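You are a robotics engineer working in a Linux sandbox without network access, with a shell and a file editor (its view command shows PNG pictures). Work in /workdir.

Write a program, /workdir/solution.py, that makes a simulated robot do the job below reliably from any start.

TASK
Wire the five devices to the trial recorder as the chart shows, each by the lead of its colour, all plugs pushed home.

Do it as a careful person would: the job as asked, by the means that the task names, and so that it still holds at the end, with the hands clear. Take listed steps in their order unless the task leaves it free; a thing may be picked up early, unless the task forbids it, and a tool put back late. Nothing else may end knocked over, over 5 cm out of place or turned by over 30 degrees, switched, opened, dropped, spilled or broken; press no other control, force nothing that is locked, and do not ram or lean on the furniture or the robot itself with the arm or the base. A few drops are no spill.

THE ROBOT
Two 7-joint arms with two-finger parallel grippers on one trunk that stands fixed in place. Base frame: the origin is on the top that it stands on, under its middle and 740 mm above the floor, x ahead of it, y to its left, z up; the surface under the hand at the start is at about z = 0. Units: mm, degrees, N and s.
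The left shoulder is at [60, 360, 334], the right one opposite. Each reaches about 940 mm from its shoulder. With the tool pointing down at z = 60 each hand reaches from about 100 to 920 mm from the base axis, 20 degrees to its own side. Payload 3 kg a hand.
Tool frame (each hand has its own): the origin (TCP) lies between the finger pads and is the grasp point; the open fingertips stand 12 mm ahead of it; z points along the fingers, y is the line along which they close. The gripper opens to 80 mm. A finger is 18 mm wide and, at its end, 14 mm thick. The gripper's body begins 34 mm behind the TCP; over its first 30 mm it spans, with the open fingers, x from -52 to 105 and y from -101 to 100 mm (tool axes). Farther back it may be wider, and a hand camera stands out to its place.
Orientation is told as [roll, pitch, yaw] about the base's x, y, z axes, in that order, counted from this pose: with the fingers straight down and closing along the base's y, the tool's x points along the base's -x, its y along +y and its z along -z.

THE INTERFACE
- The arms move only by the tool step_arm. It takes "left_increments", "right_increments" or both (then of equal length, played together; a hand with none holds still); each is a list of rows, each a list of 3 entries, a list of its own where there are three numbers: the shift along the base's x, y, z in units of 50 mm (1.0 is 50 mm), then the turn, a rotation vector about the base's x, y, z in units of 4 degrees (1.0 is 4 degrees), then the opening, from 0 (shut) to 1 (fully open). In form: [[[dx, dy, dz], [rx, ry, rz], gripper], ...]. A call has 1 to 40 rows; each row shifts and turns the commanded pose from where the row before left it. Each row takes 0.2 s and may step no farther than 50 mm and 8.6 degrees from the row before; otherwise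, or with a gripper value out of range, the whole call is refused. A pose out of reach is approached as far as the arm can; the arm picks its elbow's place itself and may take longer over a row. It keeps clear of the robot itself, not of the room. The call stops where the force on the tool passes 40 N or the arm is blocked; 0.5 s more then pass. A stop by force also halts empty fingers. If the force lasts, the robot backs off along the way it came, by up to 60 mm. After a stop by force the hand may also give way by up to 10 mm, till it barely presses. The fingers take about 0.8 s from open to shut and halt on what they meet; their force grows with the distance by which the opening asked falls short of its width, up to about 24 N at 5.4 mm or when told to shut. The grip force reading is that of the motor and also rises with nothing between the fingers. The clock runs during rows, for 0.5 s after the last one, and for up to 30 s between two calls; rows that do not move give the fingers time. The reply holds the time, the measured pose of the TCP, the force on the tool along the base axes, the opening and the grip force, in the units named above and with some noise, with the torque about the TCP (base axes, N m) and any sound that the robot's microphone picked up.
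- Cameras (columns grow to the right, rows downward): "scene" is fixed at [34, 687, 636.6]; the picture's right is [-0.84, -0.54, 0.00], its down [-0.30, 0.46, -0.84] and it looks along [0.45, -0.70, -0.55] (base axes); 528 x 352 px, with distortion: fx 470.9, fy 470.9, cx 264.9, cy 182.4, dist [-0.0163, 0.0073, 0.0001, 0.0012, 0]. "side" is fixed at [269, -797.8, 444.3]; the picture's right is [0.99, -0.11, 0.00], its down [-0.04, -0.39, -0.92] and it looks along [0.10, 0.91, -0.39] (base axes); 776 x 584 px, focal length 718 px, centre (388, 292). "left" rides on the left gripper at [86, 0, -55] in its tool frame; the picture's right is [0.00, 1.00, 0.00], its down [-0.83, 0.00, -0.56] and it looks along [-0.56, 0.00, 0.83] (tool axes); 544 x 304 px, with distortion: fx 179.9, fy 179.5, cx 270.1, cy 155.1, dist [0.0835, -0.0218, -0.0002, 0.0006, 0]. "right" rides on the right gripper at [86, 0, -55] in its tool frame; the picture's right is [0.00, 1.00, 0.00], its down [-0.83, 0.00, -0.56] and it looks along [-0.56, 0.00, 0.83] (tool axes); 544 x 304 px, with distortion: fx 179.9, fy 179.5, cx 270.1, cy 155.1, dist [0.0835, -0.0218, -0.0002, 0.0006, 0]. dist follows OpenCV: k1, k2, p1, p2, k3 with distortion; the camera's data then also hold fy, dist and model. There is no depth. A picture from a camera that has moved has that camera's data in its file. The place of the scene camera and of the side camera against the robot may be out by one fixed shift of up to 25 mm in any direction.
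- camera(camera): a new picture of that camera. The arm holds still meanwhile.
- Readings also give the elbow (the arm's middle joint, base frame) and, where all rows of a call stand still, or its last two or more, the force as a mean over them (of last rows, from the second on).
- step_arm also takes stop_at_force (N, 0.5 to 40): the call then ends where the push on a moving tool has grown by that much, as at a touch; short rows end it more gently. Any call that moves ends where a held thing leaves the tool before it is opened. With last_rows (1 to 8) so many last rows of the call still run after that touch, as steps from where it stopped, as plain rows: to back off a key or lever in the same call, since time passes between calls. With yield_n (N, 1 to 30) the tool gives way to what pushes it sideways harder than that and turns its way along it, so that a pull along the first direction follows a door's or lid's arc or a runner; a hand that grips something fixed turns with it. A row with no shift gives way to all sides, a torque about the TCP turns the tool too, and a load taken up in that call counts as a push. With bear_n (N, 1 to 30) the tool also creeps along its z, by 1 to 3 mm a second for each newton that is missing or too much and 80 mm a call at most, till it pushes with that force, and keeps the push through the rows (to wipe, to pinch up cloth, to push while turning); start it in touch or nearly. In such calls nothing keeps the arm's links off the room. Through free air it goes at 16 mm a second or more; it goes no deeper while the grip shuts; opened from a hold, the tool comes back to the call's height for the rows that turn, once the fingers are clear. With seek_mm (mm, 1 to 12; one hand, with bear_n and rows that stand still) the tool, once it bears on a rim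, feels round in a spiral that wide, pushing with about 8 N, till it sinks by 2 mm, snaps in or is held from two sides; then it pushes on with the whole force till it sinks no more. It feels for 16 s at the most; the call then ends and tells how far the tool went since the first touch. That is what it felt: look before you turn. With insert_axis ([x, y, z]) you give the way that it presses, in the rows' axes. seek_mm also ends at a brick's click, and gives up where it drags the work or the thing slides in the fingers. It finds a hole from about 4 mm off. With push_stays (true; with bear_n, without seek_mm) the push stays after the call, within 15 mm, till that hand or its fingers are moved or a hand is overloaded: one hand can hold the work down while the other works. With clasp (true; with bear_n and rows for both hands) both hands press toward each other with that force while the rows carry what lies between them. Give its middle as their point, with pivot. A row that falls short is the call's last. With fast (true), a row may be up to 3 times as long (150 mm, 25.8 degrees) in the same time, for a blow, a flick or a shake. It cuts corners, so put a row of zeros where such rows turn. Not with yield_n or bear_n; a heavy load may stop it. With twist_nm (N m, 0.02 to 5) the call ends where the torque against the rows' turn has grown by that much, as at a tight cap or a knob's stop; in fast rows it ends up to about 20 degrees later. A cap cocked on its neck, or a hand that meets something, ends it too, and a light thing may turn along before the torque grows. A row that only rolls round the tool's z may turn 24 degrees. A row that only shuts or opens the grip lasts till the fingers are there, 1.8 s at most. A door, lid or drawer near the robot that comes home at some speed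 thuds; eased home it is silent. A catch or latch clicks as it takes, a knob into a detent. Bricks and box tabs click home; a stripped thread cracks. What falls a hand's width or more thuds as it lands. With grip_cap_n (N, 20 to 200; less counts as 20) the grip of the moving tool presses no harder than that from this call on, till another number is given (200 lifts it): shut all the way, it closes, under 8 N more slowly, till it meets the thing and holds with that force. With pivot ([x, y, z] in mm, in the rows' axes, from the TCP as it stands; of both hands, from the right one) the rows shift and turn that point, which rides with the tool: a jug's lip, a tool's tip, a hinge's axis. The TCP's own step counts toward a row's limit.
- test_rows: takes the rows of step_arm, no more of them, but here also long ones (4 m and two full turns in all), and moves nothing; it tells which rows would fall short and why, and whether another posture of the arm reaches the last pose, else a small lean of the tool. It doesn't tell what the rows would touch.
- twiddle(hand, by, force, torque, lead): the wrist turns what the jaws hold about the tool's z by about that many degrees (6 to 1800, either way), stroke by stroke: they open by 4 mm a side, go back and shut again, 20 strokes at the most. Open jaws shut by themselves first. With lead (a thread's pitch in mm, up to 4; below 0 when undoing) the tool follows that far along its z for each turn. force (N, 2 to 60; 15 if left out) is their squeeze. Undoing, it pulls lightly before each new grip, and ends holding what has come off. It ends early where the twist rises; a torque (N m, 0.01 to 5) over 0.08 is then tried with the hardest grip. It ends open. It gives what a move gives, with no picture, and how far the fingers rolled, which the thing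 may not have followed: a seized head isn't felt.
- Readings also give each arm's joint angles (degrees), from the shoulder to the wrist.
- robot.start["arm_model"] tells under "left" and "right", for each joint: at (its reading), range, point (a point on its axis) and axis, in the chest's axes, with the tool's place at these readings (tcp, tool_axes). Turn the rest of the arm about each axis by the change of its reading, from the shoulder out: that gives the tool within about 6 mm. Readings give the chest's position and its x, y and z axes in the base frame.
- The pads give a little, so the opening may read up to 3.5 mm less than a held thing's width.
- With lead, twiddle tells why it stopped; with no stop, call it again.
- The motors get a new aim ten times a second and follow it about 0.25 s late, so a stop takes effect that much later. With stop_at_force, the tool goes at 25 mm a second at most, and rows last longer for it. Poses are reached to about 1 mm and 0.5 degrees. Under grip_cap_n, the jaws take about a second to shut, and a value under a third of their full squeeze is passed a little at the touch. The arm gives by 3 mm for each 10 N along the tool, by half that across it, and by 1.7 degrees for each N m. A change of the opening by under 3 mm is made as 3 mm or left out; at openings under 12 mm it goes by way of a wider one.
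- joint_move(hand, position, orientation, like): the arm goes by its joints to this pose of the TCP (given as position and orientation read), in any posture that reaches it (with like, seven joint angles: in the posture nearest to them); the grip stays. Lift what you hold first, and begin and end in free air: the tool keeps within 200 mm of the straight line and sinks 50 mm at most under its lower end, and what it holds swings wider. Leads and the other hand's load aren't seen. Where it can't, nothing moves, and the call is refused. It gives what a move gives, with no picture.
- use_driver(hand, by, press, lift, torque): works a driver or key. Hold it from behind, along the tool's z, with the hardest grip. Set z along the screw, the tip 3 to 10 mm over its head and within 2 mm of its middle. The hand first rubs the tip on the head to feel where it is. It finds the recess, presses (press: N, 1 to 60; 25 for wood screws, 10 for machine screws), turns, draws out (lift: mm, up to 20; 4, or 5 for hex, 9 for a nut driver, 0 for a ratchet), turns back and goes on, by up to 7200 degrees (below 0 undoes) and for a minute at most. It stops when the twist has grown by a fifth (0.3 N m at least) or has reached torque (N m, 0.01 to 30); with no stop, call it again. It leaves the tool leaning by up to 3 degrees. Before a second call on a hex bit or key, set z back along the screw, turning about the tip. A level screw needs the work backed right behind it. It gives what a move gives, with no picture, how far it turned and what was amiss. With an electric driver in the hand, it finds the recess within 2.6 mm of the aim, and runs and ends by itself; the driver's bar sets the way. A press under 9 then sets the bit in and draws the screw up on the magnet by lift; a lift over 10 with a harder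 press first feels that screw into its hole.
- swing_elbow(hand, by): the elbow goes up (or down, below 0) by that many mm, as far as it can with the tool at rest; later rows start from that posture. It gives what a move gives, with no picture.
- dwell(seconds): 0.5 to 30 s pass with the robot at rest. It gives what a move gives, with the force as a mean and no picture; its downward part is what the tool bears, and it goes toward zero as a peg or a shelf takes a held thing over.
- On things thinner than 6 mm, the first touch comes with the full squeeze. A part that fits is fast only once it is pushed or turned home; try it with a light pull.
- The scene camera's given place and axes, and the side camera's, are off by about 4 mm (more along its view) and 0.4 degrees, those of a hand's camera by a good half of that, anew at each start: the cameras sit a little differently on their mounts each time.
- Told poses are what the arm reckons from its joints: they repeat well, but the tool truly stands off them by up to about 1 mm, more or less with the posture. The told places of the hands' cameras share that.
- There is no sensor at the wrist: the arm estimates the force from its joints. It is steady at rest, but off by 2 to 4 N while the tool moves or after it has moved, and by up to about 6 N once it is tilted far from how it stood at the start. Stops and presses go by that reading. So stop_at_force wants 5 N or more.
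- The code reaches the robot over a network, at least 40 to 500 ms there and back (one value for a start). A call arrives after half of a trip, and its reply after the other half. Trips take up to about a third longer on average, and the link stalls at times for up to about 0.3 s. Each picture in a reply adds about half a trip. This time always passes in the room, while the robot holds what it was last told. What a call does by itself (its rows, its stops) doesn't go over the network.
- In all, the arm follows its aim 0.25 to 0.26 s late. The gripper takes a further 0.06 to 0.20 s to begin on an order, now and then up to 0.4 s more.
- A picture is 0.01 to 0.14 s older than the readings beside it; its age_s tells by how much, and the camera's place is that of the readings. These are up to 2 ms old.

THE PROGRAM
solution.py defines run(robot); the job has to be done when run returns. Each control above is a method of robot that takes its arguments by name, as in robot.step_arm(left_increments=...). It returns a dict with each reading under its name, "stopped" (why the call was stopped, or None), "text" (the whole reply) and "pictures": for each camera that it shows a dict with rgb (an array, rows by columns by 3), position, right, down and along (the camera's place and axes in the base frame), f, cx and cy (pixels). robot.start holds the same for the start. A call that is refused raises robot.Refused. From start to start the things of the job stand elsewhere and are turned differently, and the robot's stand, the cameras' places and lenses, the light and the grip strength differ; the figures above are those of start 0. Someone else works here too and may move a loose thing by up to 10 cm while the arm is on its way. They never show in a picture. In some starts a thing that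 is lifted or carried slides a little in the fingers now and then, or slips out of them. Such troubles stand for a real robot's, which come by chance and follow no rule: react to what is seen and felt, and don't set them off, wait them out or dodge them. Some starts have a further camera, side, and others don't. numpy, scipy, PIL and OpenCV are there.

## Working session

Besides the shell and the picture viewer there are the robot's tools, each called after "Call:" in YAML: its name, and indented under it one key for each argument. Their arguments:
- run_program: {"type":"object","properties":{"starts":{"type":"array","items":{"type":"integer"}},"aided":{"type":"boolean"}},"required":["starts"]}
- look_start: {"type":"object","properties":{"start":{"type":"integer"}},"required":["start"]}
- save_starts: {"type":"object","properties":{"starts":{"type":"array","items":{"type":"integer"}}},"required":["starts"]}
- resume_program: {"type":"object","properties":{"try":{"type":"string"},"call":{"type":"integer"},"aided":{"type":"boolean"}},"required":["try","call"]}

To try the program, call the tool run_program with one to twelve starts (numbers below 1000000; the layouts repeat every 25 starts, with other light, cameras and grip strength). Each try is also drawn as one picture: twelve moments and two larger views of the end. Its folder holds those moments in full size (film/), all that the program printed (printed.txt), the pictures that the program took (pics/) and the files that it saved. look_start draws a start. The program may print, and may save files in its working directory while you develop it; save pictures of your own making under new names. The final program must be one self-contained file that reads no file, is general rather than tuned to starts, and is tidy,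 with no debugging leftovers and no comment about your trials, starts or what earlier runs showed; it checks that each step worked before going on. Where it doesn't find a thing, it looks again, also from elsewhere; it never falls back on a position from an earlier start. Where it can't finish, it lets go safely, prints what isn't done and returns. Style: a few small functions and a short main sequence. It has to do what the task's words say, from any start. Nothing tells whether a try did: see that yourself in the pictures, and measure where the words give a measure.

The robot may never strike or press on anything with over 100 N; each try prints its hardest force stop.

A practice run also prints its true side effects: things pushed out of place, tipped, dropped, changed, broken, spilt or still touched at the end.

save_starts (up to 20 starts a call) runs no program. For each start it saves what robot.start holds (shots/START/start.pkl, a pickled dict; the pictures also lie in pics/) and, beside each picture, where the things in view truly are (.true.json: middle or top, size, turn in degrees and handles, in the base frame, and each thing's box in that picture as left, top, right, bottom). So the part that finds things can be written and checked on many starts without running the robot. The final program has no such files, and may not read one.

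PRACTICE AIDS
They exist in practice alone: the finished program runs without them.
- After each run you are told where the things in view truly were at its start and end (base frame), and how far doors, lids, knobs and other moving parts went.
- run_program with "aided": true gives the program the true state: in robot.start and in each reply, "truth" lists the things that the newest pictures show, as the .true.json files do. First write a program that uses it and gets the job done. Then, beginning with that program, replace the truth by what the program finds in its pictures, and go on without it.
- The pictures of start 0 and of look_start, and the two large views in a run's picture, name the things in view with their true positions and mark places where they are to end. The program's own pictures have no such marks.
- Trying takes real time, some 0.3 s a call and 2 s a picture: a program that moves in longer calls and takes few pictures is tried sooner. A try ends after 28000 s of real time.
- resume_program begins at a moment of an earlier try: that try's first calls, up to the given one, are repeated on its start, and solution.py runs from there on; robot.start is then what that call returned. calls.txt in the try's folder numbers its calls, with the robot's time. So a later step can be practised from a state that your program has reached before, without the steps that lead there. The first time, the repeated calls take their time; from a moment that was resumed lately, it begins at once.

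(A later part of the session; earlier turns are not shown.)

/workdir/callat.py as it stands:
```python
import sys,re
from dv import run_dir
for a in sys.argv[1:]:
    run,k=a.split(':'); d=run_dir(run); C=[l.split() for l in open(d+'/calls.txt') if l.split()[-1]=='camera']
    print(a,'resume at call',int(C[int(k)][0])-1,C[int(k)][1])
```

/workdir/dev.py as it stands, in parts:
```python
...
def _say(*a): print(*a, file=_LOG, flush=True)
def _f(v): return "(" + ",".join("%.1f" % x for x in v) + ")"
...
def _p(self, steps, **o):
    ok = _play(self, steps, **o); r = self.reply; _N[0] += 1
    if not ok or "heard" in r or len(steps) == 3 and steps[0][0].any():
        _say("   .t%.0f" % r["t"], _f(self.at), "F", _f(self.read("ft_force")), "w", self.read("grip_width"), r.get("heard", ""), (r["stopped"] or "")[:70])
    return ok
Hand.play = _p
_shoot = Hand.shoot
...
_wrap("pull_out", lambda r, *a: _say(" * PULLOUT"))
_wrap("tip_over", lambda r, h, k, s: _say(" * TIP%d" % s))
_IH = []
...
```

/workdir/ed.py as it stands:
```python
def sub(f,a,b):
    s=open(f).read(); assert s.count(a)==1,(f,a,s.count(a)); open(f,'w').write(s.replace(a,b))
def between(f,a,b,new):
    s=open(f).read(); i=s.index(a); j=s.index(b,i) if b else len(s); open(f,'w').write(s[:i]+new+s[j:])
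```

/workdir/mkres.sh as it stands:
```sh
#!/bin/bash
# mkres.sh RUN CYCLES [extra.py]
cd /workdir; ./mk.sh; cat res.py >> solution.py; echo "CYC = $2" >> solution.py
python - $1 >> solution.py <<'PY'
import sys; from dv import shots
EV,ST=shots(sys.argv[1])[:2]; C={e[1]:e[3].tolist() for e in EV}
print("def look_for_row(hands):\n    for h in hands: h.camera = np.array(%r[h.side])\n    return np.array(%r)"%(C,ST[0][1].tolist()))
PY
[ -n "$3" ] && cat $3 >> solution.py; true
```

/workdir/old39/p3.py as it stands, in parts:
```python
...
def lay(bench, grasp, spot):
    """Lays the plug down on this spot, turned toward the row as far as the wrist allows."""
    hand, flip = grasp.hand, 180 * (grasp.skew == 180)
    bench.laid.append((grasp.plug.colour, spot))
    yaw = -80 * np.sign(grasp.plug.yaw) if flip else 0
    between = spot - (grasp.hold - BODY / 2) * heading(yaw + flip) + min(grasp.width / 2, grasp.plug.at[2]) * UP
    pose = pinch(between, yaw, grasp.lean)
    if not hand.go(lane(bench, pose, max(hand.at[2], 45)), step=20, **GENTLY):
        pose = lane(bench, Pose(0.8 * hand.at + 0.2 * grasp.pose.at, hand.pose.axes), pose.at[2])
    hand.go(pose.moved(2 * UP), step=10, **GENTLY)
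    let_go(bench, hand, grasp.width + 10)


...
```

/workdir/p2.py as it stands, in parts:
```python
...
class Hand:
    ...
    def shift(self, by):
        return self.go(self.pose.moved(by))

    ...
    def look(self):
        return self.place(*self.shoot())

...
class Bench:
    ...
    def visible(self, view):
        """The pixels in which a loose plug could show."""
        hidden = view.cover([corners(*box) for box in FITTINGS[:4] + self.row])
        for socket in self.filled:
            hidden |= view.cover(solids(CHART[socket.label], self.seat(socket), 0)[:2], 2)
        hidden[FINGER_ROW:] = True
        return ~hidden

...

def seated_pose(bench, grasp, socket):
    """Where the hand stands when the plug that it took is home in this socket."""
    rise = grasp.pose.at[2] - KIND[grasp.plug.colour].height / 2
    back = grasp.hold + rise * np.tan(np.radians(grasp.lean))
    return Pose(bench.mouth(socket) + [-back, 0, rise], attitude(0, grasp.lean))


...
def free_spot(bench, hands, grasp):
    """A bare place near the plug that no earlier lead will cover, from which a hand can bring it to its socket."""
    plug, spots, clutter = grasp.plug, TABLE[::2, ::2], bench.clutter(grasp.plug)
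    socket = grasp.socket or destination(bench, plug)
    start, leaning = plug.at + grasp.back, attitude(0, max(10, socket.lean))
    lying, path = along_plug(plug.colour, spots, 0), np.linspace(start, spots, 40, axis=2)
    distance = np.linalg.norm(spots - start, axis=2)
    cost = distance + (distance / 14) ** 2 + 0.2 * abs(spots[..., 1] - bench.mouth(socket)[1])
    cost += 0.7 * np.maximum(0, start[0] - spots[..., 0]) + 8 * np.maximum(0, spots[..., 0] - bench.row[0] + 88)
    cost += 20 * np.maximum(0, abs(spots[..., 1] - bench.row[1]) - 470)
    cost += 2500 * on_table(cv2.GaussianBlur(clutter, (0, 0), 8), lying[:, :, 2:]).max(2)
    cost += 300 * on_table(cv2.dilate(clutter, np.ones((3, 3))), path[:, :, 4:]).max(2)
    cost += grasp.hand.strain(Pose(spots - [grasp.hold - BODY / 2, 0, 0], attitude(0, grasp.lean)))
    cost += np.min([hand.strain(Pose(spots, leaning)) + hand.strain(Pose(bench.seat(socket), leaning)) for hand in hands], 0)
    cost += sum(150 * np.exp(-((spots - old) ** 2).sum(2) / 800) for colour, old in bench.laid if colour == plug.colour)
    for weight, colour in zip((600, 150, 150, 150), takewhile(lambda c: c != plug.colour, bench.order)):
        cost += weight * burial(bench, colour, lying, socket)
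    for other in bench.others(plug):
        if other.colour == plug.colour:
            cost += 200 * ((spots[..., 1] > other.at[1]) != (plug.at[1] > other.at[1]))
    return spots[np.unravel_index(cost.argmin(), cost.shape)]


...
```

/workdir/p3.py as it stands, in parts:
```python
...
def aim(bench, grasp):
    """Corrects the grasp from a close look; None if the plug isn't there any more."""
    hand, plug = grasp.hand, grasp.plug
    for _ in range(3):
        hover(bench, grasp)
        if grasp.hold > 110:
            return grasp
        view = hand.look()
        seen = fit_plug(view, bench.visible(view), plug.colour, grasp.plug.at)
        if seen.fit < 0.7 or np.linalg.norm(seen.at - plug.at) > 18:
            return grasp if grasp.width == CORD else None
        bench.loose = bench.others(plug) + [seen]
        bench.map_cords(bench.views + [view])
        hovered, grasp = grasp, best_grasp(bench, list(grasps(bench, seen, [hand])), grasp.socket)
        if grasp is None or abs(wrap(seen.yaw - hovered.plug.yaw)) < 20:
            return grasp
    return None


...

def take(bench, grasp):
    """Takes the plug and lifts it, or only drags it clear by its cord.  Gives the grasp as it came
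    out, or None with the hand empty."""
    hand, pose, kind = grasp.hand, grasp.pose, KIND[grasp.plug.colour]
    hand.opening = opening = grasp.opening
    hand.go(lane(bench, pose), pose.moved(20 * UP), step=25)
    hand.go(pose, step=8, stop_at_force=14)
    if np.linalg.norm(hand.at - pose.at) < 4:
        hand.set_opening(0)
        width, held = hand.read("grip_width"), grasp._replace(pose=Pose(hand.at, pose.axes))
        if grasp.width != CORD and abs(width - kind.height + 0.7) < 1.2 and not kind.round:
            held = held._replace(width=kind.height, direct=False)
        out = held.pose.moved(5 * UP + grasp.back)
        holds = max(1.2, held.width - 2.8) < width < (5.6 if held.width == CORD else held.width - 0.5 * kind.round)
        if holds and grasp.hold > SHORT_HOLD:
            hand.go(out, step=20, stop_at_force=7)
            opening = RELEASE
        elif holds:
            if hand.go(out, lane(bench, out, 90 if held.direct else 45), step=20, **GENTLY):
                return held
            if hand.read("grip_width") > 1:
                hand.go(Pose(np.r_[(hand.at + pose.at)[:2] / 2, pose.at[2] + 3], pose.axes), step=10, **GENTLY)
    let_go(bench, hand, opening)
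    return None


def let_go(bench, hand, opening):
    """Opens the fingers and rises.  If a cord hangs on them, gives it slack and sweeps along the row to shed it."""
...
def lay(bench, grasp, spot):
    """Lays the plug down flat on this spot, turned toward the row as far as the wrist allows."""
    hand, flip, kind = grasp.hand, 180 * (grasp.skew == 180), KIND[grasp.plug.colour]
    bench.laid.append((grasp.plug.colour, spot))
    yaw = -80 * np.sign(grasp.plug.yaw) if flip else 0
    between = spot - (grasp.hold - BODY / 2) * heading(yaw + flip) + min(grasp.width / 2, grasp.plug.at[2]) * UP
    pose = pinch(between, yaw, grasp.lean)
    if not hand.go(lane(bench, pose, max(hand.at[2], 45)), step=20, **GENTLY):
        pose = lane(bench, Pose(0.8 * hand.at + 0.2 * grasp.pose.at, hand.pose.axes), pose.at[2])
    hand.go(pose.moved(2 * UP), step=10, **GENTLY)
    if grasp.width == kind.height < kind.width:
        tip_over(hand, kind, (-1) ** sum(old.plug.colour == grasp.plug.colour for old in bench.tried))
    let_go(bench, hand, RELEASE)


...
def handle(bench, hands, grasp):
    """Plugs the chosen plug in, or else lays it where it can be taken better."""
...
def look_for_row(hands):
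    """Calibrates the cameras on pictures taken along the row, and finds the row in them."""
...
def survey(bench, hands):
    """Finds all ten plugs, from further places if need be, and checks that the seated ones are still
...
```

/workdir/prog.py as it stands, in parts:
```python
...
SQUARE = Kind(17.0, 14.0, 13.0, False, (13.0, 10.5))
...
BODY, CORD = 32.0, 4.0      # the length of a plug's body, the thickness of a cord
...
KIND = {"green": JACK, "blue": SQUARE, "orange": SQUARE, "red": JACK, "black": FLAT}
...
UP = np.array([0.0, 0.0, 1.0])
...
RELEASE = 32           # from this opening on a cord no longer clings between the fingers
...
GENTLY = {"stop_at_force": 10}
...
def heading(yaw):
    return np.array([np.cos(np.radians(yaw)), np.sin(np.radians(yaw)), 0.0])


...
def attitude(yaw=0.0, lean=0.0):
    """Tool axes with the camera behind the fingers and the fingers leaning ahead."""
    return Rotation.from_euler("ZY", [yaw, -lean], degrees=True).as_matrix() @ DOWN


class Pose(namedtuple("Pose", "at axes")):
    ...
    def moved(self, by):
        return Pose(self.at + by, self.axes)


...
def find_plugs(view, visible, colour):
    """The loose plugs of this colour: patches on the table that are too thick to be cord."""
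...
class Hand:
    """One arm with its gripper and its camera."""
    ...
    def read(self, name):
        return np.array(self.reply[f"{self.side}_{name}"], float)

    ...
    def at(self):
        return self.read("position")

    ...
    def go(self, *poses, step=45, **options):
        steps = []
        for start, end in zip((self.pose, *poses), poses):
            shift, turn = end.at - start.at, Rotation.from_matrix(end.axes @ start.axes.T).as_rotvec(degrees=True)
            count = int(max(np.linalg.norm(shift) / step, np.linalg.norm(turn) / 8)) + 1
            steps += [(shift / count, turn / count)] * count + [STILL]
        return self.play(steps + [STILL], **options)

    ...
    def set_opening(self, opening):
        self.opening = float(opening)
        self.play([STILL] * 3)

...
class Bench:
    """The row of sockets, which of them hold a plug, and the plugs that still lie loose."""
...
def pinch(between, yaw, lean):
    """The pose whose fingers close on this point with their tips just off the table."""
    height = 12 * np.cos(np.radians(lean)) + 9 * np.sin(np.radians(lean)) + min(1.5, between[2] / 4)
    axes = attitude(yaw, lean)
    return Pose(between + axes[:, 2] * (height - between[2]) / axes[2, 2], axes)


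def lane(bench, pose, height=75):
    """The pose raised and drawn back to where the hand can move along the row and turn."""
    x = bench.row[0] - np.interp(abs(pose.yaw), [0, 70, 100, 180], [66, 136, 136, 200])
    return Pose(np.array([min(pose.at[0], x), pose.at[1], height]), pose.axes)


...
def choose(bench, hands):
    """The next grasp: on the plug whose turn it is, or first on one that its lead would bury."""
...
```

View /workdir/v/a.png

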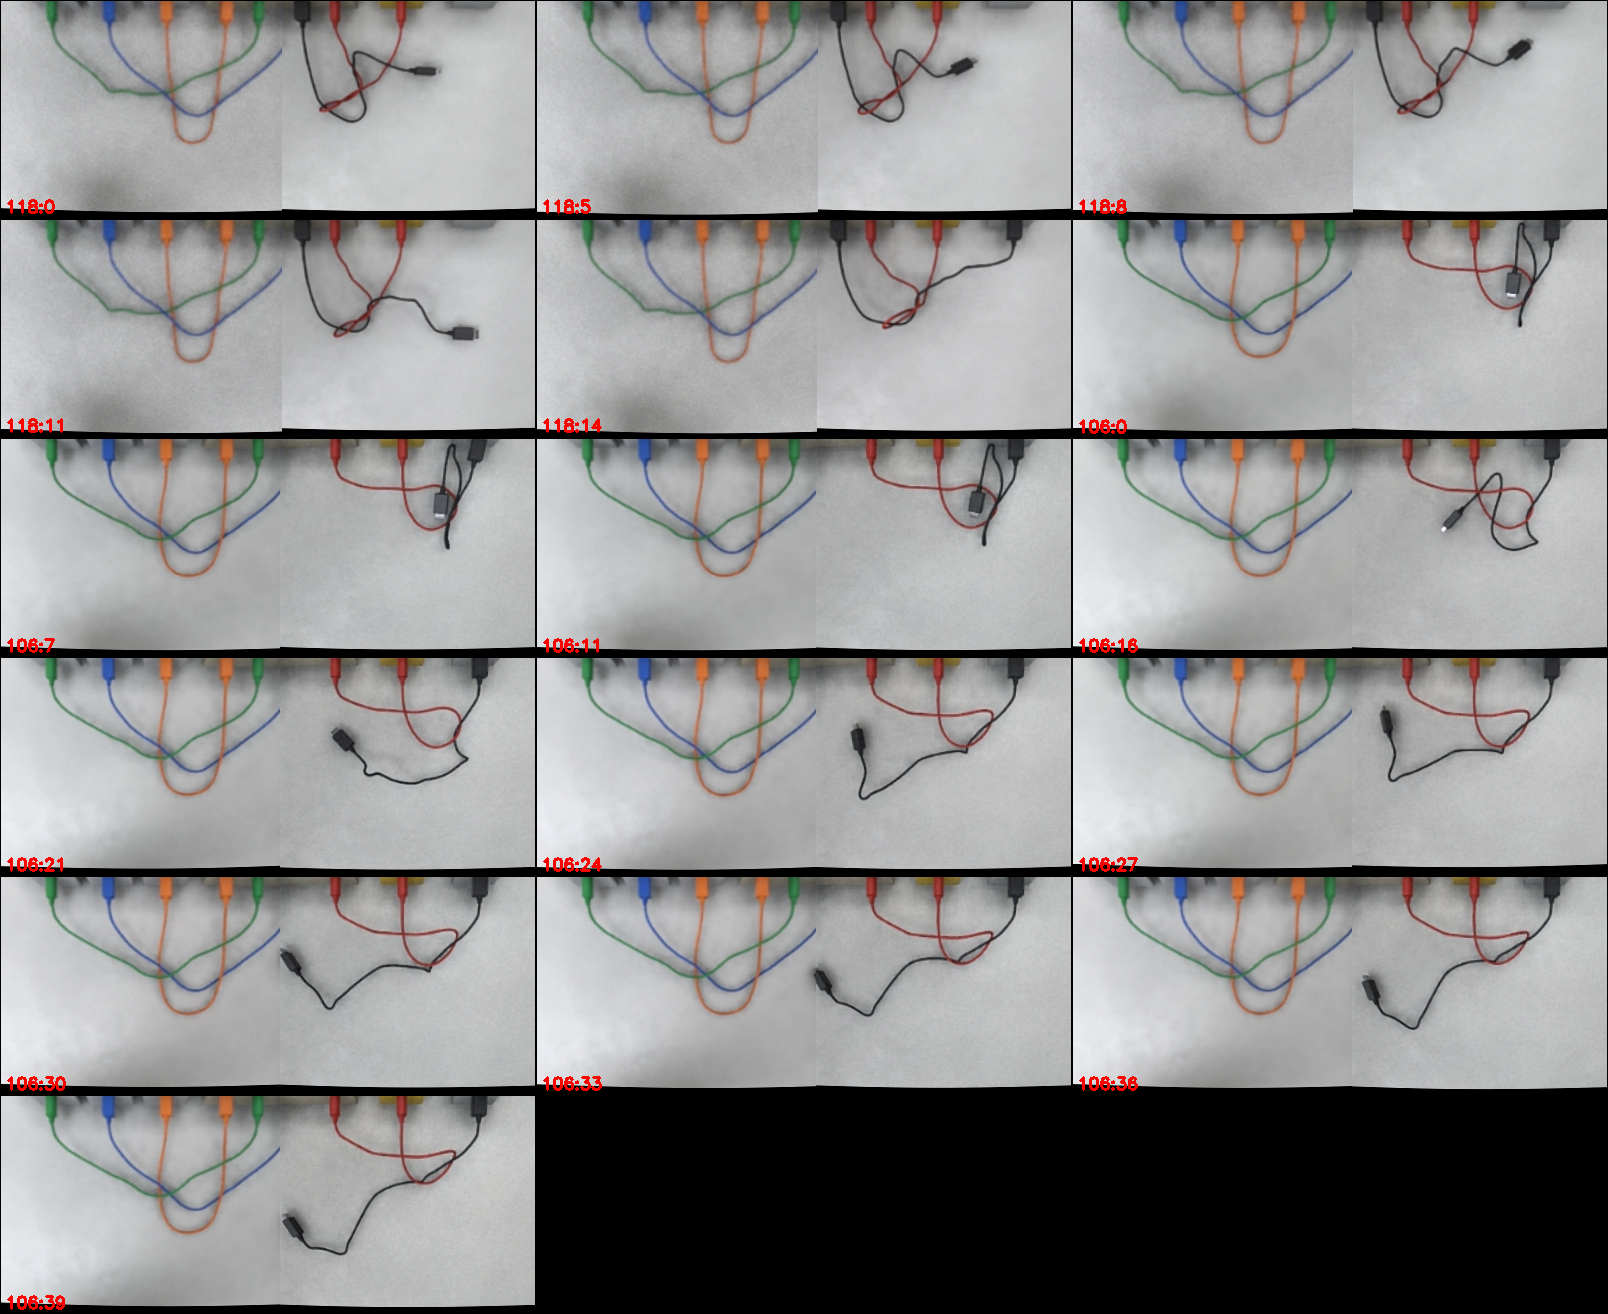

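```bash
cd /workdir && python - <<'E'
from ed import *
sub('p3.py','''    pose = pinch(between, yaw, grasp.lean)
    if not hand.go(lane(bench, pose, max(hand.at[2], 45)), step=20, **GENTLY):
        pose = lane(bench, Pose(0.8 * hand.at + 0.2 * grasp.pose.at, hand.pose.axes), pose.at[2])
    hand.go(pose.moved(2 * UP), step=10, **GENTLY)
''','''    pose = pinch(between, yaw, grasp.lean)
    height = pose.at[2] + 2
    if not hand.go(lane(bench, pose, max(hand.at[2], 45)), step=20, **GENTLY):
        pose = Pose(0.8 * hand.at + 0.2 * grasp.pose.at, hand.pose.axes)
    hand.go(lane(bench, pose, height), step=10, **GENTLY)
''')
E
cat > x.py <<'E'
_n = [0]
def pic(h):
    cv2.imwrite("x_%02d.png" % _n[0], h.robot.camera(camera=h.side)["pictures"][h.side]["rgb"][..., ::-1])
    print(_n[0], h.at, h.read("grip_width"), h.read("ft_force")); _n[0] += 1
def tip_over(hand, kind, side):
    pic(hand)
    hand.set_opening(kind.height + 12); pic(hand)
    start, across = hand.pose.moved(-2 * UP), side * heading(hand.pose.yaw + 90)
    above = start.moved((kind.width + 4) * UP)
    arc = [start.moved(((kind.width - 1) * np.array([np.sin(a), np.cos(a)]) - [6, 2]) @ [across, UP])
           for a in np.radians([-15, 5, 25, 45, 60])]
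    hand.go(above, above.moved(-11 * across), step=10); pic(hand)
    for p in (*arc, arc[-1].moved(15 * across + 15 * UP)):
        hand.go(p, step=4, stop_at_force=25); pic(hand)
def run(robot):
    hands = [Hand(robot, "left"), Hand(robot, "right")]
    bench = Bench(look_for_row(hands))
    for _ in range(2):
        survey(bench, hands); handle(bench, hands, choose(bench, hands))
    survey(bench, hands)
    _pk.dump((_EV, _ST, _IH), open("dev.pkl", "wb"))
E
./mkres.sh 039_start118 8 x.py
```

```text
(no output)
```

Call:
resume_program:
  try: "039_start118"
  call: 442

```text
start 118: the program ran to its end; ended at 1184 s after 78 calls; force stops 0; side effects: none; picture: runs/045_start118/film.png
truly, at the start (base frame, mm): green lead middle [281.0, 179.0, 4.0]; green plug middle [413.0, 201.0, 7.0], turned -91.0 degrees; green plug middle [411.0, 153.0, 7.0], turned -93.0 degrees; blue lead middle [362.0, 282.0, 3.0]; blue plug middle [463.0, 357.0, 7.0], turned -65.0 degrees; blue plug middle [483.0, 314.0, 7.0], turned -64.0 degrees; orange lead middle [344.0, 103.0, 4.0]; orange plug middle [463.0, 63.0, 7.0], turned -115.0 degrees; orange plug middle [440.0, 21.0, 7.0], turned -121.0 degrees; red lead middle [288.0, -208.0, 4.0]; red plug middle [408.0, -264.0, 8.0], turned -128.0 degrees; red plug middle [382.0, -305.0, 8.0], turned -125.0 degrees; black lead middle [329.0, -229.0, 3.0]; black plug middle [420.0, -147.0, 6.0], turned -60.0 degrees; black plug middle [446.0, -189.0, 6.0], turned -60.0 degrees; wiring chart middle [733.0, 0.0, 173.0], turned -90.0 degrees
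truly, at the end (base frame, mm): green lead middle [407.0, 205.0, 20.0]; green plug middle [504.0, 355.0, 35.0], turned -90.0 degrees; green plug middle [503.0, 48.0, 35.0], turned -90.0 degrees; blue lead middle [395.0, 135.0, 20.0]; blue plug middle [495.0, 270.0, 35.0], turned -90.0 degrees; blue plug middle [495.0, 0.0, 35.0], turned -91.0 degrees; orange lead middle [375.0, 140.0, 14.0]; orange plug middle [495.0, 185.0, 35.0], turned -89.0 degrees; orange plug middle [494.0, 96.0, 35.0], turned -90.0 degrees; red lead middle [391.0, -136.0, 19.0]; red plug middle [503.0, -96.0, 35.0], turned -90.0 degrees; red plug middle [503.0, -195.0, 35.0], turned -90.0 degrees; black lead middle [390.0, -125.0, 19.0]; black plug middle [493.0, -48.0, 35.0], turned -90.0 degrees; black plug middle [400.0, -268.0, 12.0], turned -157.0 degrees; wiring chart middle [733.0, 0.0, 173.0], turned -90.0 degrees
0 [ 414.1 -236.    44.5] 11.4 [-0.3 -1.7 -0.3]
1 [ 414.9 -235.6   44.2] 21.8 [-1.2 -1.6 -0.8]
2 [ 415.  -224.7   67.8] 24.1 [-0.9 -0.7  0.3]
3 [ 415.9 -224.1   59.4] 24.1 [ 0.  -1.7  0.1]
4 [ 415.4 -231.3   59.7] 24.1 [ 0.  -0.6 -0.6]
5 [ 415.1 -238.2   58.6] 24.1 [-1.  -1.  -0.2]
6 [ 414.3 -243.6   54.2] 24.1 [-0.9 -1.6  0.3]
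7 [ 414.3 -247.    50.6] 24.1 [-0.9 -0.9 -0.8]
8 [ 412.6 -262.    64.6] 24.1 [-1.6 -0.1 -0.6]
9 [ 398.6 -280.3   16.5] 11.4 [-0.9 -1.5  1.3]
10 [ 398.6 -280.3   16.5] 24.4 [-0.8 -1.   1.2]
11 [ 398.7 -291.    39.4] 24.4 [ 0.4 -0.8 -0.4]
12 [ 398.4 -291.5   31.4] 24.4 [ 0.3  0.3 -0.1]
13 [ 398.6 -284.4   32.6] 24.4 [-0.5 -0.3 -0.3]
14 [ 398.4 -278.2   30.2] 24.4 [-0.5 -1.4  0.4]
15 [ 398.9 -271.9   26.8] 24.4 [-0.4 -0.8  0.5]
16 [ 398.7 -269.2   22.9] 24.4 [ 0.4 -1.4  0.5]
17 [ 398.2 -254.    37.4] 24.4 [-0.5 -1.1 -0.3]
```

```bash
cd /workdir; python sm.py '045_*'; cat > xs.py <<'E'
import cv2,glob,sys,numpy as np
F=sorted(glob.glob('runs/%s*/x_*.png'%sys.argv[1]))
A=[cv2.resize(cv2.imread(f)[150:290,182:362][::-1,::-1],(320,249),interpolation=cv2.INTER_CUBIC) for f in F]
for i,a in enumerate(A): cv2.putText(a,str(i),(4,240),0,.7,(0,0,255),2)
n=int(sys.argv[2]) if len(sys.argv)>2 else 5
while len(A)%n: A.append(0*A[0])
cv2.imwrite('v/a.png',np.vstack([np.hstack(A[i:i+n]) for i in range(0,len(A),n)]))
E
python xs.py 045
```

```text
== runs/045_start118
p0 h9/9 views4 found10 r bla (407,-232) y-102 s28 l27 h16 c0 devSCREEN w11.4 lay(422,-236)
  ok: p5:bla(402,-231)>(410,-280)~*
p8 h9/9
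```

View /workdir/v/a.png

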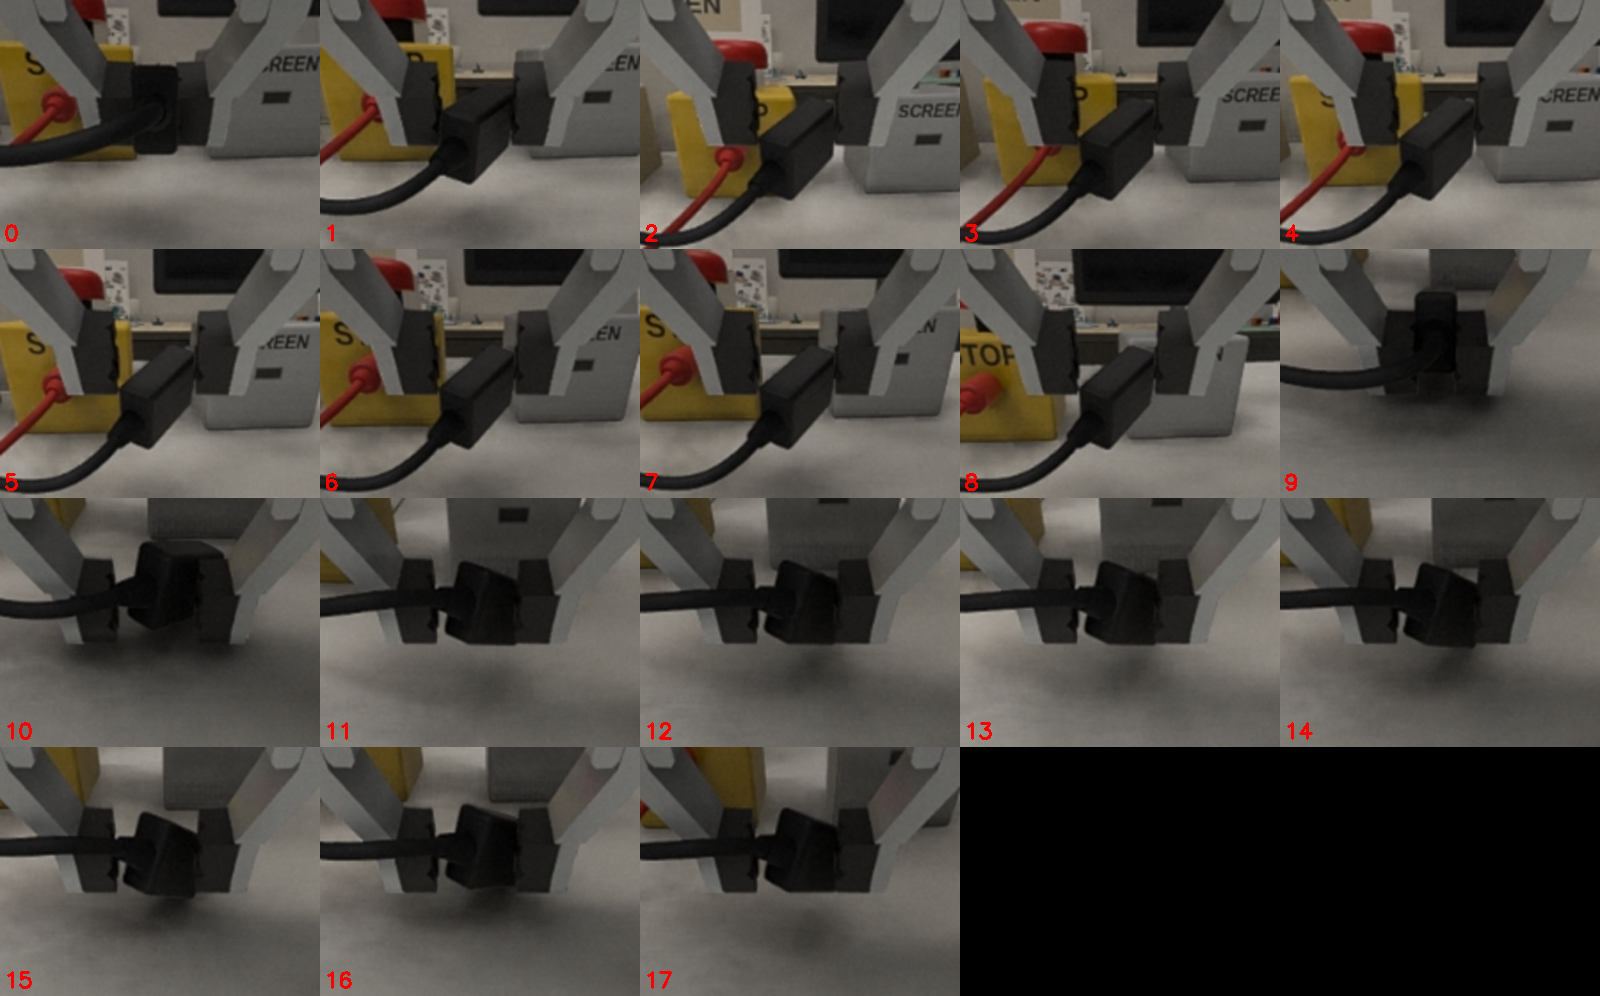

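```bash
cd /workdir && cut -c1-190 runs/045_start118/dev.txt | grep -v "^  out"; sed -n '455,470p' runs/045_start118/calls.txt; python - <<'E'
from prog import *
for lean in (10,16,22,27):
    print(lean,pinch(np.array([414,-236,5.7]),0,lean).at)
E
```

```text
   .t1067 (409.9,-190.3,279.8) F (0.1,2.4,1.2) w 80.0  
   .t1068 (410.6,189.8,279.9) F (1.7,-0.5,-0.5) w 80.0  
SURVEY pic0 t1072 home 9 filled 9 bla(408,-235,-96)
 * views4 found10
 plan right black (407.9,-235.2) yaw-96 fit0.77 skew28 lean22 hold16 op50 c0 cost1703 -> devSCREEN
 aim pic4 right black (407.1,-232.6) yaw-102 fit0.90 skew28 lean27 hold16 op50 c0 cost279 -> devSCREEN
   grip (405.9,-229.5,17.0) w 11.4 F (0.0,1.7,0.8)
 take False 11.4
 LAY (422.0,-236.0,0.0)
   unfold 279.1 [-45. -30.  63. 137.  30.  81.  -1.] [ 36. -13. -13. 138.   5.  73.  22.] [ 410. -190.  280.]
SURVEY pic5 t1127 home 9 filled 9 bla(406,-237,-70)
 plan right black (405.9,-236.9) yaw-70 fit0.85 skew0 lean16 hold26 op34 c129 cost1952 -> devSCREEN
 aim pic7 right black (402.2,-231.8) yaw-75 fit0.91 skew12 lean10 hold26 op41 c203 cost586 -> devSCREEN
   grip (398.8,-221.8,15.1) w 11.4 F (-1.1,1.2,0.0)
 take False 11.4
 LAY (410.0,-280.0,0.0)
   unfold 280.3 [-46. -30.  63. 137.  30.  81.  -2.] [ 36. -13. -13. 138.   5.  73.  21.] [ 411. -190.  280.]
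SURVEY pic8 t1184 home 9 filled 9 bla(400,-270,-67)
455 1087.5 s step_arm
456 1089.3 s step_arm
457 1092.4 s step_arm
458 1095.1 s step_arm
459 1095.9 s step_arm
460 1096.0 s camera
461 1098.1 s step_arm
462 1098.2 s camera
463 1100.5 s step_arm
464 1100.6 s camera
465 1102.3 s step_arm
466 1102.4 s camera
467 1103.9 s step_arm
468 1104.0 s camera
469 1105.5 s step_arm
470 1105.6 s camera
10 [ 412.39444998 -236.           14.80552664]
16 [ 411.2068486  -236.           15.44087655]
22 [ 409.869775  -236.          15.9226656]
27 [ 408.64845788 -236.           16.20299279]
```

```bash
cd /workdir && python - <<'E'
from ed import *
between('p3.py','def tip_over(','def take(','''def tip_over(bench, hand, colour, spot):
    """Rolls the plug that was laid here on its narrow side flat, with the edge of the shut fingertips on its top."""
    kind, side = KIND[colour], (-1) ** sum(laid == colour for laid, _ in bench.laid)
    hand.opening = 0.0
    hand.go(lane(bench, Pose(spot, attitude(0, 10))))
    view = hand.look()
    for plug in find_plugs(view, bench.visible(view), colour):
        if np.linalg.norm(plug.at - spot) < 35 and (kind is SQUARE or plug.at[2] == kind.width / 2):
            across, yaw = side * heading(plug.yaw + 90), (plug.yaw + 45) % 90 - 45
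            half = 9 if abs(across @ heading(yaw)) > 0.5 else 14
            foot = pinch(plug.at * [1, 1, 0] + (kind.height / 2 + half) * across, yaw, 0)
            arc = [foot.moved((kind.width - 1) * (np.sin(a) * across + np.cos(a) * UP)) for a in np.radians([-12, 5, 25, 45, 60])]
            hand.go(arc[0].moved(10 * UP), step=20)
            hand.go(*arc, step=4, stop_at_force=25)
            hand.shift(25 * UP)
            return let_go(bench, hand, 0)


''')
sub('p3.py','''    if grasp.width == kind.height < kind.width:
        tip_over(hand, kind, (-1) ** sum(old.plug.colour == grasp.plug.colour for old in bench.tried))
    let_go(bench, hand, RELEASE)
''','''    let_go(bench, hand, RELEASE + 12 * on_edge(grasp))
    if on_edge(grasp):
        tip_over(bench, hand, grasp.plug.colour, spot)
''')
sub('p3.py','''    hand, flip, kind = grasp.hand, 180 * (grasp.skew == 180), KIND[grasp.plug.colour]''','''    hand, flip = grasp.hand, 180 * (grasp.skew == 180)''')
sub('p2.py','''def seated_pose(''','''def on_edge(grasp):
    """Whether the plug is held standing on its narrow side."""
    return CORD < grasp.width < KIND[grasp.plug.colour].width


def seated_pose(''')
sub('p2.py','''spots[..., 0] - bench.row[0] + 88)''','''spots[..., 0] - bench.row[0] + 88 + 45 * on_edge(grasp))''')
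sub('dev.py','''lambda r, h, k, s: _say(" * TIP%d" % s)''','''lambda r, *a: _say(" * TIP")''')
sub('dev.py','''    return ok
Hand.play = _p''','''    if ok and "short" in r["text"]: _say("   short t%.0f" % r["t"], _f(self.at), r["text"][:260].replace("\\n", " | "))
    return ok
Hand.play = _p''')
E
cat > x.py <<'E'
_n = [0]
def pic(h):
    cv2.imwrite("x_%02d.png" % _n[0], h.robot.camera(camera=h.side)["pictures"][h.side]["rgb"][..., ::-1])
    print(_n[0], h.at, h.read("grip_width"), h.read("ft_force")); _n[0] += 1
_go = Hand.go
def go(self, *poses, **o):
    if o.get("step") == 4:
        pic(self)
        for p in poses: ok = _go(self, p, **o); pic(self)
        return ok
    ok = _go(self, *poses, **o)
    if np.linalg.norm(self.at - poses[-1].at) > 5: print("SHORT", poses[-1].at, self.reply["text"])
    return ok
Hand.go = go
def run(robot):
    hands = [Hand(robot, "left"), Hand(robot, "right")]
    bench = Bench(look_for_row(hands))
    for _ in range(2):
        survey(bench, hands); handle(bench, hands, choose(bench, hands))
    survey(bench, hands)
    _pk.dump((_EV, _ST, _IH), open("dev.pkl", "wb"))
E
./mkres.sh 039_start118 8 x.py
```

```text
(no output)
```

Call:
resume_program:
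  try: "039_start118"
  call: 442

```text
start 118: the program ran to its end; ended at 1196 s after 78 calls; force stops 0; side effects: none; picture: runs/046_start118/film.png
truly, at the start (base frame, mm): green lead middle [281.0, 179.0, 4.0]; green plug middle [413.0, 201.0, 7.0], turned -91.0 degrees; green plug middle [411.0, 153.0, 7.0], turned -93.0 degrees; blue lead middle [362.0, 282.0, 3.0]; blue plug middle [463.0, 357.0, 7.0], turned -65.0 degrees; blue plug middle [483.0, 314.0, 7.0], turned -64.0 degrees; orange lead middle [344.0, 103.0, 4.0]; orange plug middle [463.0, 63.0, 7.0], turned -115.0 degrees; orange plug middle [440.0, 21.0, 7.0], turned -121.0 degrees; red lead middle [288.0, -208.0, 4.0]; red plug middle [408.0, -264.0, 8.0], turned -128.0 degrees; red plug middle [382.0, -305.0, 8.0], turned -125.0 degrees; black lead middle [329.0, -229.0, 3.0]; black plug middle [420.0, -147.0, 6.0], turned -60.0 degrees; black plug middle [446.0, -189.0, 6.0], turned -60.0 degrees; wiring chart middle [733.0, 0.0, 173.0], turned -90.0 degrees
truly, at the end (base frame, mm): green lead middle [407.0, 205.0, 20.0]; green plug middle [504.0, 355.0, 35.0], turned -90.0 degrees; green plug middle [503.0, 48.0, 35.0], turned -90.0 degrees; blue lead middle [395.0, 135.0, 20.0]; blue plug middle [495.0, 270.0, 35.0], turned -90.0 degrees; blue plug middle [495.0, 0.0, 35.0], turned -91.0 degrees; orange lead middle [375.0, 140.0, 14.0]; orange plug middle [495.0, 185.0, 35.0], turned -89.0 degrees; orange plug middle [494.0, 96.0, 35.0], turned -90.0 degrees; red lead middle [395.0, -128.0, 18.0]; red plug middle [503.0, -96.0, 35.0], turned -90.0 degrees; red plug middle [503.0, -195.0, 35.0], turned -90.0 degrees; black lead middle [382.0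, -123.0, 17.0]; black plug middle [493.0, -48.0, 35.0], turned -90.0 degrees; black plug middle [375.0, -254.0, 12.0], turned -151.0 degrees; wiring chart middle [733.0, 0.0, 173.0], turned -90.0 degrees
SHORT [ 372.7631011  -216.           18.27799279] t: 1096.5
left_position: [379.9, 560.2, 300.0]
left_orientation: [0.1, 20.1, 0.0]
left_ft_force: [1.3, -2.0, -1.3]
left_wrist_torque: [0.36, 0.06, -0.05]
left_grip_width: 80.0
left_gripper_force: 0.1
left_joint angles: [10.0, -20.6, -35.3, 138.8, -19.5, 78.3, -14.2]
left_elbow: [21.0, 415.1, 653.8]
right_position: [374.1, -216.5, 45.1]
right_orientation: [-0.4, -26.6, -5.0]
right_ft_force: [-1.3, -1.0, -0.1]
right_wrist_torque: [0.26, -0.36, 0.12]
right_grip_width: 11.4
right_gripper_force: 40.7
right_joint angles: [-100.6, -30.4, 139.6, 171.2, 2.9, -32.4, 48.5]
right_elbow: [151.9, -160.2, 575.1]
right hand out of reach, approached as far as the arm can: row 1 (row 1: joint 6 at its end (1 is at the shoulder); short by 8.0 mm and 2.0 degrees)
right joints allow a turn about the tool's z of: [80.0, -270.0]
chest position: [-0.2, 0.1, 334.0]
chest axes: [[1.0, 0.0, 0.0], [0.0, 1.0, 0.0], [0.0, 0.0, 1.0]]
0 [ 375.8 -227.6   41. ] 0.0 [-0.7 -0.4  0.4]
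1 [ 375.9 -226.7   33.9] 0.0 [-0.6 -0.8  7.3]
2 [ 369.5 -229.7   32. ] 0.0 [-3.5 -1.9  9.3]
3 [ 365.3 -231.    27.7] 0.0 [0.  0.7 1.1]
4 [ 358.4 -233.1   26.7] 0.0 [ 0.2  0.6 -0.2]
5 [ 356.  -234.9   22.1] 0.0 [-0.8 -0.1  0.6]
6 [ 385.9 -249.3   41.2] 0.0 [0.1 0.  0.9]
7 [ 388.1 -247.9   35.9] 0.0 [ 1.2  2.4 17.3]
8 [ 389.6 -247.1   27.2] 0.0 [0.2 1.3 1.7]
9 [ 397.8 -242.8   29.9] 0.0 [-1.  -0.7 -0.6]
10 [ 402.4 -239.8   26.5] 0.0 [-0.8  0.3  1.7]
11 [ 404.5 -238.3   22.4] 0.0 [-0.2  1.   0.3]
```

```bash
cd /workdir; cut -c1-290 runs/046_start118/dev.txt | grep -v "^  out"; python xs.py 046 6
```

```text
   .t1067 (409.9,-190.3,279.8) F (0.1,2.4,1.2) w 80.0  
   .t1068 (410.6,189.8,279.9) F (1.7,-0.5,-0.5) w 80.0  
SURVEY pic0 t1072 home 9 filled 9 bla(408,-235,-95)
 * views4 found10
 plan right black (408.0,-235.4) yaw-95 fit0.77 skew28 lean22 hold16 op50 c0 cost1698 -> devSCREEN
 aim pic4 right black (406.8,-232.9) yaw-102 fit0.89 skew28 lean27 hold16 op50 c0 cost275 -> devSCREEN
   grip (405.9,-229.9,15.8) w 11.4 F (-1.0,0.9,-0.2)
 take False 11.4
   short t1096 (372.8,-216.9,46.3) t: 1095.6 | left_position: [380.0, 560.2, 300.0] | left_orientation: [0.1, 20.1, 0.0] | left_ft_force: [1.3, -1.9, -1.3] | left_wrist_torque: [0.35, 0.04, -0.08] | left_grip_width: 80.0 | left_gripper_force: 0.2 | left_joint angles: [10.0, -20.5, -35.3, 1
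   short t1096 (374.1,-216.5,45.1) t: 1096.5 | left_position: [379.9, 560.2, 300.0] | left_orientation: [0.1, 20.1, 0.0] | left_ft_force: [1.3, -2.0, -1.3] | left_wrist_torque: [0.36, 0.06, -0.05] | left_grip_width: 80.0 | left_gripper_force: 0.1 | left_joint angles: [10.0, -20.6, -35.3, 1
   .t1117 (356.5,-235.1,46.9) F (-1.0,0.8,1.0) w 0.0  
   grip (356.5,-235.1,46.8) w 0.0 F (-0.9,0.8,1.0)
 * TIP
 LAY (378.0,-216.0,0.0)
   unfold 279.9 [-45. -29.  62. 137.  29.  81.  -0.] [ 36. -13. -13. 139.   5.  73.  22.] [ 410. -191.  280.]
SURVEY pic6 t1133 home 9 filled 9 bla(388,-224,-65)
 plan right black (387.8,-224.1) yaw-65 fit0.80 skew0 lean10 hold16 op34 c0 cost1612 -> devSCREEN
 aim pic8 right black (386.2,-221.4) yaw-70 fit0.93 skew0 lean10 hold16 op34 c0 cost17 -> devSCREEN
   grip (385.6,-220.0,14.1) w 11.4 F (-0.1,0.9,0.4)
 take False 11.4
   .t1179 (404.7,-238.4,46.6) F (-0.2,-0.2,1.3) w 0.0  
   grip (404.7,-238.5,46.6) w 0.0 F (-0.3,-0.2,1.4)
 * TIP
 LAY (378.0,-252.0,0.0)
   unfold 279.4 [-58. -45.  70. 135.  41.  90. -12.] [ 36. -13. -13. 138.   5.  73.  22.] [ 410. -190.  280.]
SURVEY pic10 t1196 home 9 filled 9 bla(375,-256,-61)
```

View /workdir/v/a.png

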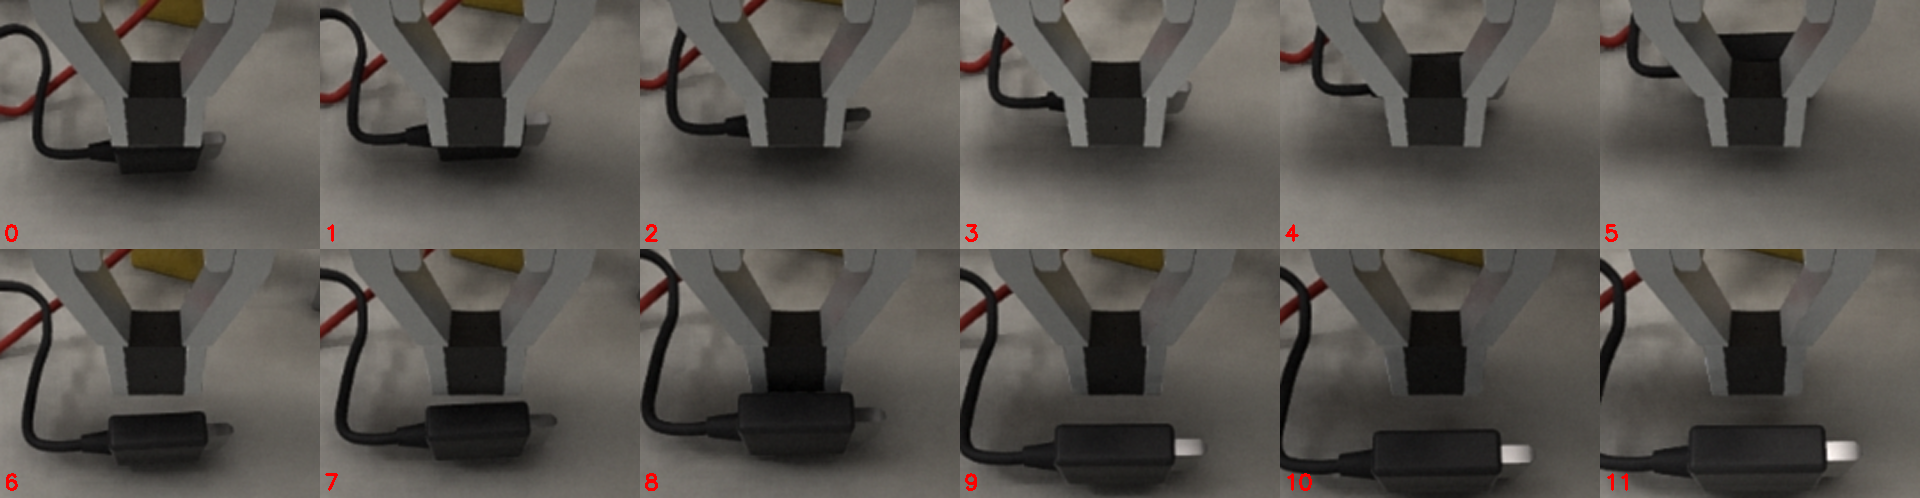

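```bash
cd /workdir && python - <<'E'
from ed import *
sub('p3.py','''(kind.height / 2 + half) * across, yaw, 0)''','''(kind.height / 2 + half - 5) * across, yaw, 0)''')
sub('p3.py','''np.radians([-12, 5, 25, 45, 60])]''','''np.radians([-12, 5, 25, 45, 55])]''')
sub('dev.py','''r["text"][:260].replace("\\n", " | "))''','''[l for l in r["text"].split("\\n") if "short" in l][0][50:150])''')
sub('x.py','''    if np.linalg.norm(self.at - poses[-1].at) > 5: print("SHORT", poses[-1].at, self.reply["text"])
''','')
sub('x.py','''    for _ in range(2):
        survey(bench, hands); handle(bench, hands, choose(bench, hands))''','''    for _ in range(3):
        survey(bench, hands)
        if bench.loose: handle(bench, hands, choose(bench, hands))''')
sub('x.py','''        for p in poses: ok = _go(self, p, **o); pic(self)
''','''        for p in poses: ok = _go(self, p, **o); pic(self)
        self.shift(40 * UP); pic(self)
''')
E
./mkres.sh 039_start118 8 x.py
```

```text
(no output)
```

Call:
resume_program:
  try: "039_start118"
  call: 442

```text
start 118: the program ran to its end; ended at 1240 s after 102 calls; force stops 0; side effects: none; picture: runs/047_start118/film.png
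truly, at the start (base frame, mm): green lead middle [281.0, 179.0, 4.0]; green plug middle [413.0, 201.0, 7.0], turned -91.0 degrees; green plug middle [411.0, 153.0, 7.0], turned -93.0 degrees; blue lead middle [362.0, 282.0, 3.0]; blue plug middle [463.0, 357.0, 7.0], turned -65.0 degrees; blue plug middle [483.0, 314.0, 7.0], turned -64.0 degrees; orange lead middle [344.0, 103.0, 4.0]; orange plug middle [463.0, 63.0, 7.0], turned -115.0 degrees; orange plug middle [440.0, 21.0, 7.0], turned -121.0 degrees; red lead middle [288.0, -208.0, 4.0]; red plug middle [408.0, -264.0, 8.0], turned -128.0 degrees; red plug middle [382.0, -305.0, 8.0], turned -125.0 degrees; black lead middle [329.0, -229.0, 3.0]; black plug middle [420.0, -147.0, 6.0], turned -60.0 degrees; black plug middle [446.0, -189.0, 6.0], turned -60.0 degrees; wiring chart middle [733.0, 0.0, 173.0], turned -90.0 degrees
truly, at the end (base frame, mm): green lead middle [407.0, 205.0, 20.0]; green plug middle [504.0, 355.0, 35.0], turned -90.0 degrees; green plug middle [503.0, 48.0, 35.0], turned -90.0 degrees; blue lead middle [395.0, 135.0, 20.0]; blue plug middle [495.0, 270.0, 35.0], turned -90.0 degrees; blue plug middle [495.0, 0.0, 35.0], turned -91.0 degrees; orange lead middle [375.0, 140.0, 14.0]; orange plug middle [495.0, 185.0, 35.0], turned -89.0 degrees; orange plug middle [494.0, 96.0, 35.0], turned -90.0 degrees; red lead middle [395.0, -124.0, 17.0]; red plug middle [503.0, -96.0, 35.0], turned -90.0 degrees; red plug middle [503.0, -195.0, 35.0], turned -90.0 degrees; black lead middle [372.0, -109.0, 15.0]; black plug middle [493.0, -48.0, 35.0], turned -90.0 degrees; black plug middle [310.0, -185.0, 12.0], turned 164.0 degrees; wiring chart middle [733.0, 0.0, 173.0], turned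 -90.0 degrees
0 [ 379.1 -228.3   41. ] 0.0 [-1.2  0.3 -0.1]
1 [ 381.1 -227.1   35.6] 0.0 [ 1.8 -1.8 11.4]
2 [ 371.9 -231.    35.4] 0.0 [-6.  -3.2 28. ]
3 [ 367.  -230.7   24.3] 0.0 [-2.9  1.   8.7]
4 [ 361.6 -233.6   25.1] 0.0 [-0.3  0.   0.4]
5 [ 359.7 -234.1   23.1] 0.0 [-0.6  0.   0.2]
6 [ 359.7 -234.3   63.3] 0.0 [-1.5  0.5  1.1]
7 [ 384.3 -260.6   41.4] 0.0 [-0.9  0.6  0.3]
8 [ 385.4 -259.    35.5] 0.0 [ 1.3  2.4 13.4]
9 [ 389.3 -256.8   33.3] 0.0 [-0.4  0.2  2.4]
10 [ 395.  -253.5   32.3] 0.0 [1.3 0.3 9.1]
11 [ 399.1 -250.9   23.3] 0.0 [-1.3  0.9  0.7]
12 [ 401.3 -249.4   23.3] 0.0 [-0.2  0.1  0.1]
13 [ 401.3 -249.4   63.8] 0.0 [-1.  -0.6  0.2]
```

```bash
cd /workdir; python sm.py '047_*'; python xs.py 047 7; python - <<'E'
import cv2
a=cv2.imread('v/a.png'); cv2.imwrite('v/a.png',cv2.resize(a,None,fx=.72,fy=.72,interpolation=cv2.INTER_AREA))
E
```

```text
== runs/047_start118
p0 h9/9 views4 found10 r bla (407,-233) y-102 s28 l27 h16 c0 devSCREEN w11.4 w0.0 TIP lay(378,-220)
p6 h9/9 r bla (392,-227) y-69 s0 l10 h16 c0 devSCREEN w11.4 !force(389,-256,33) w0.0 TIP lay(378,-260)
p10 h9/9 r bla (373,-262) y-68 s0 l10 h16 c0 devSCREEN w11.4 TIP lay(358,-192)
p14 h8/9
```

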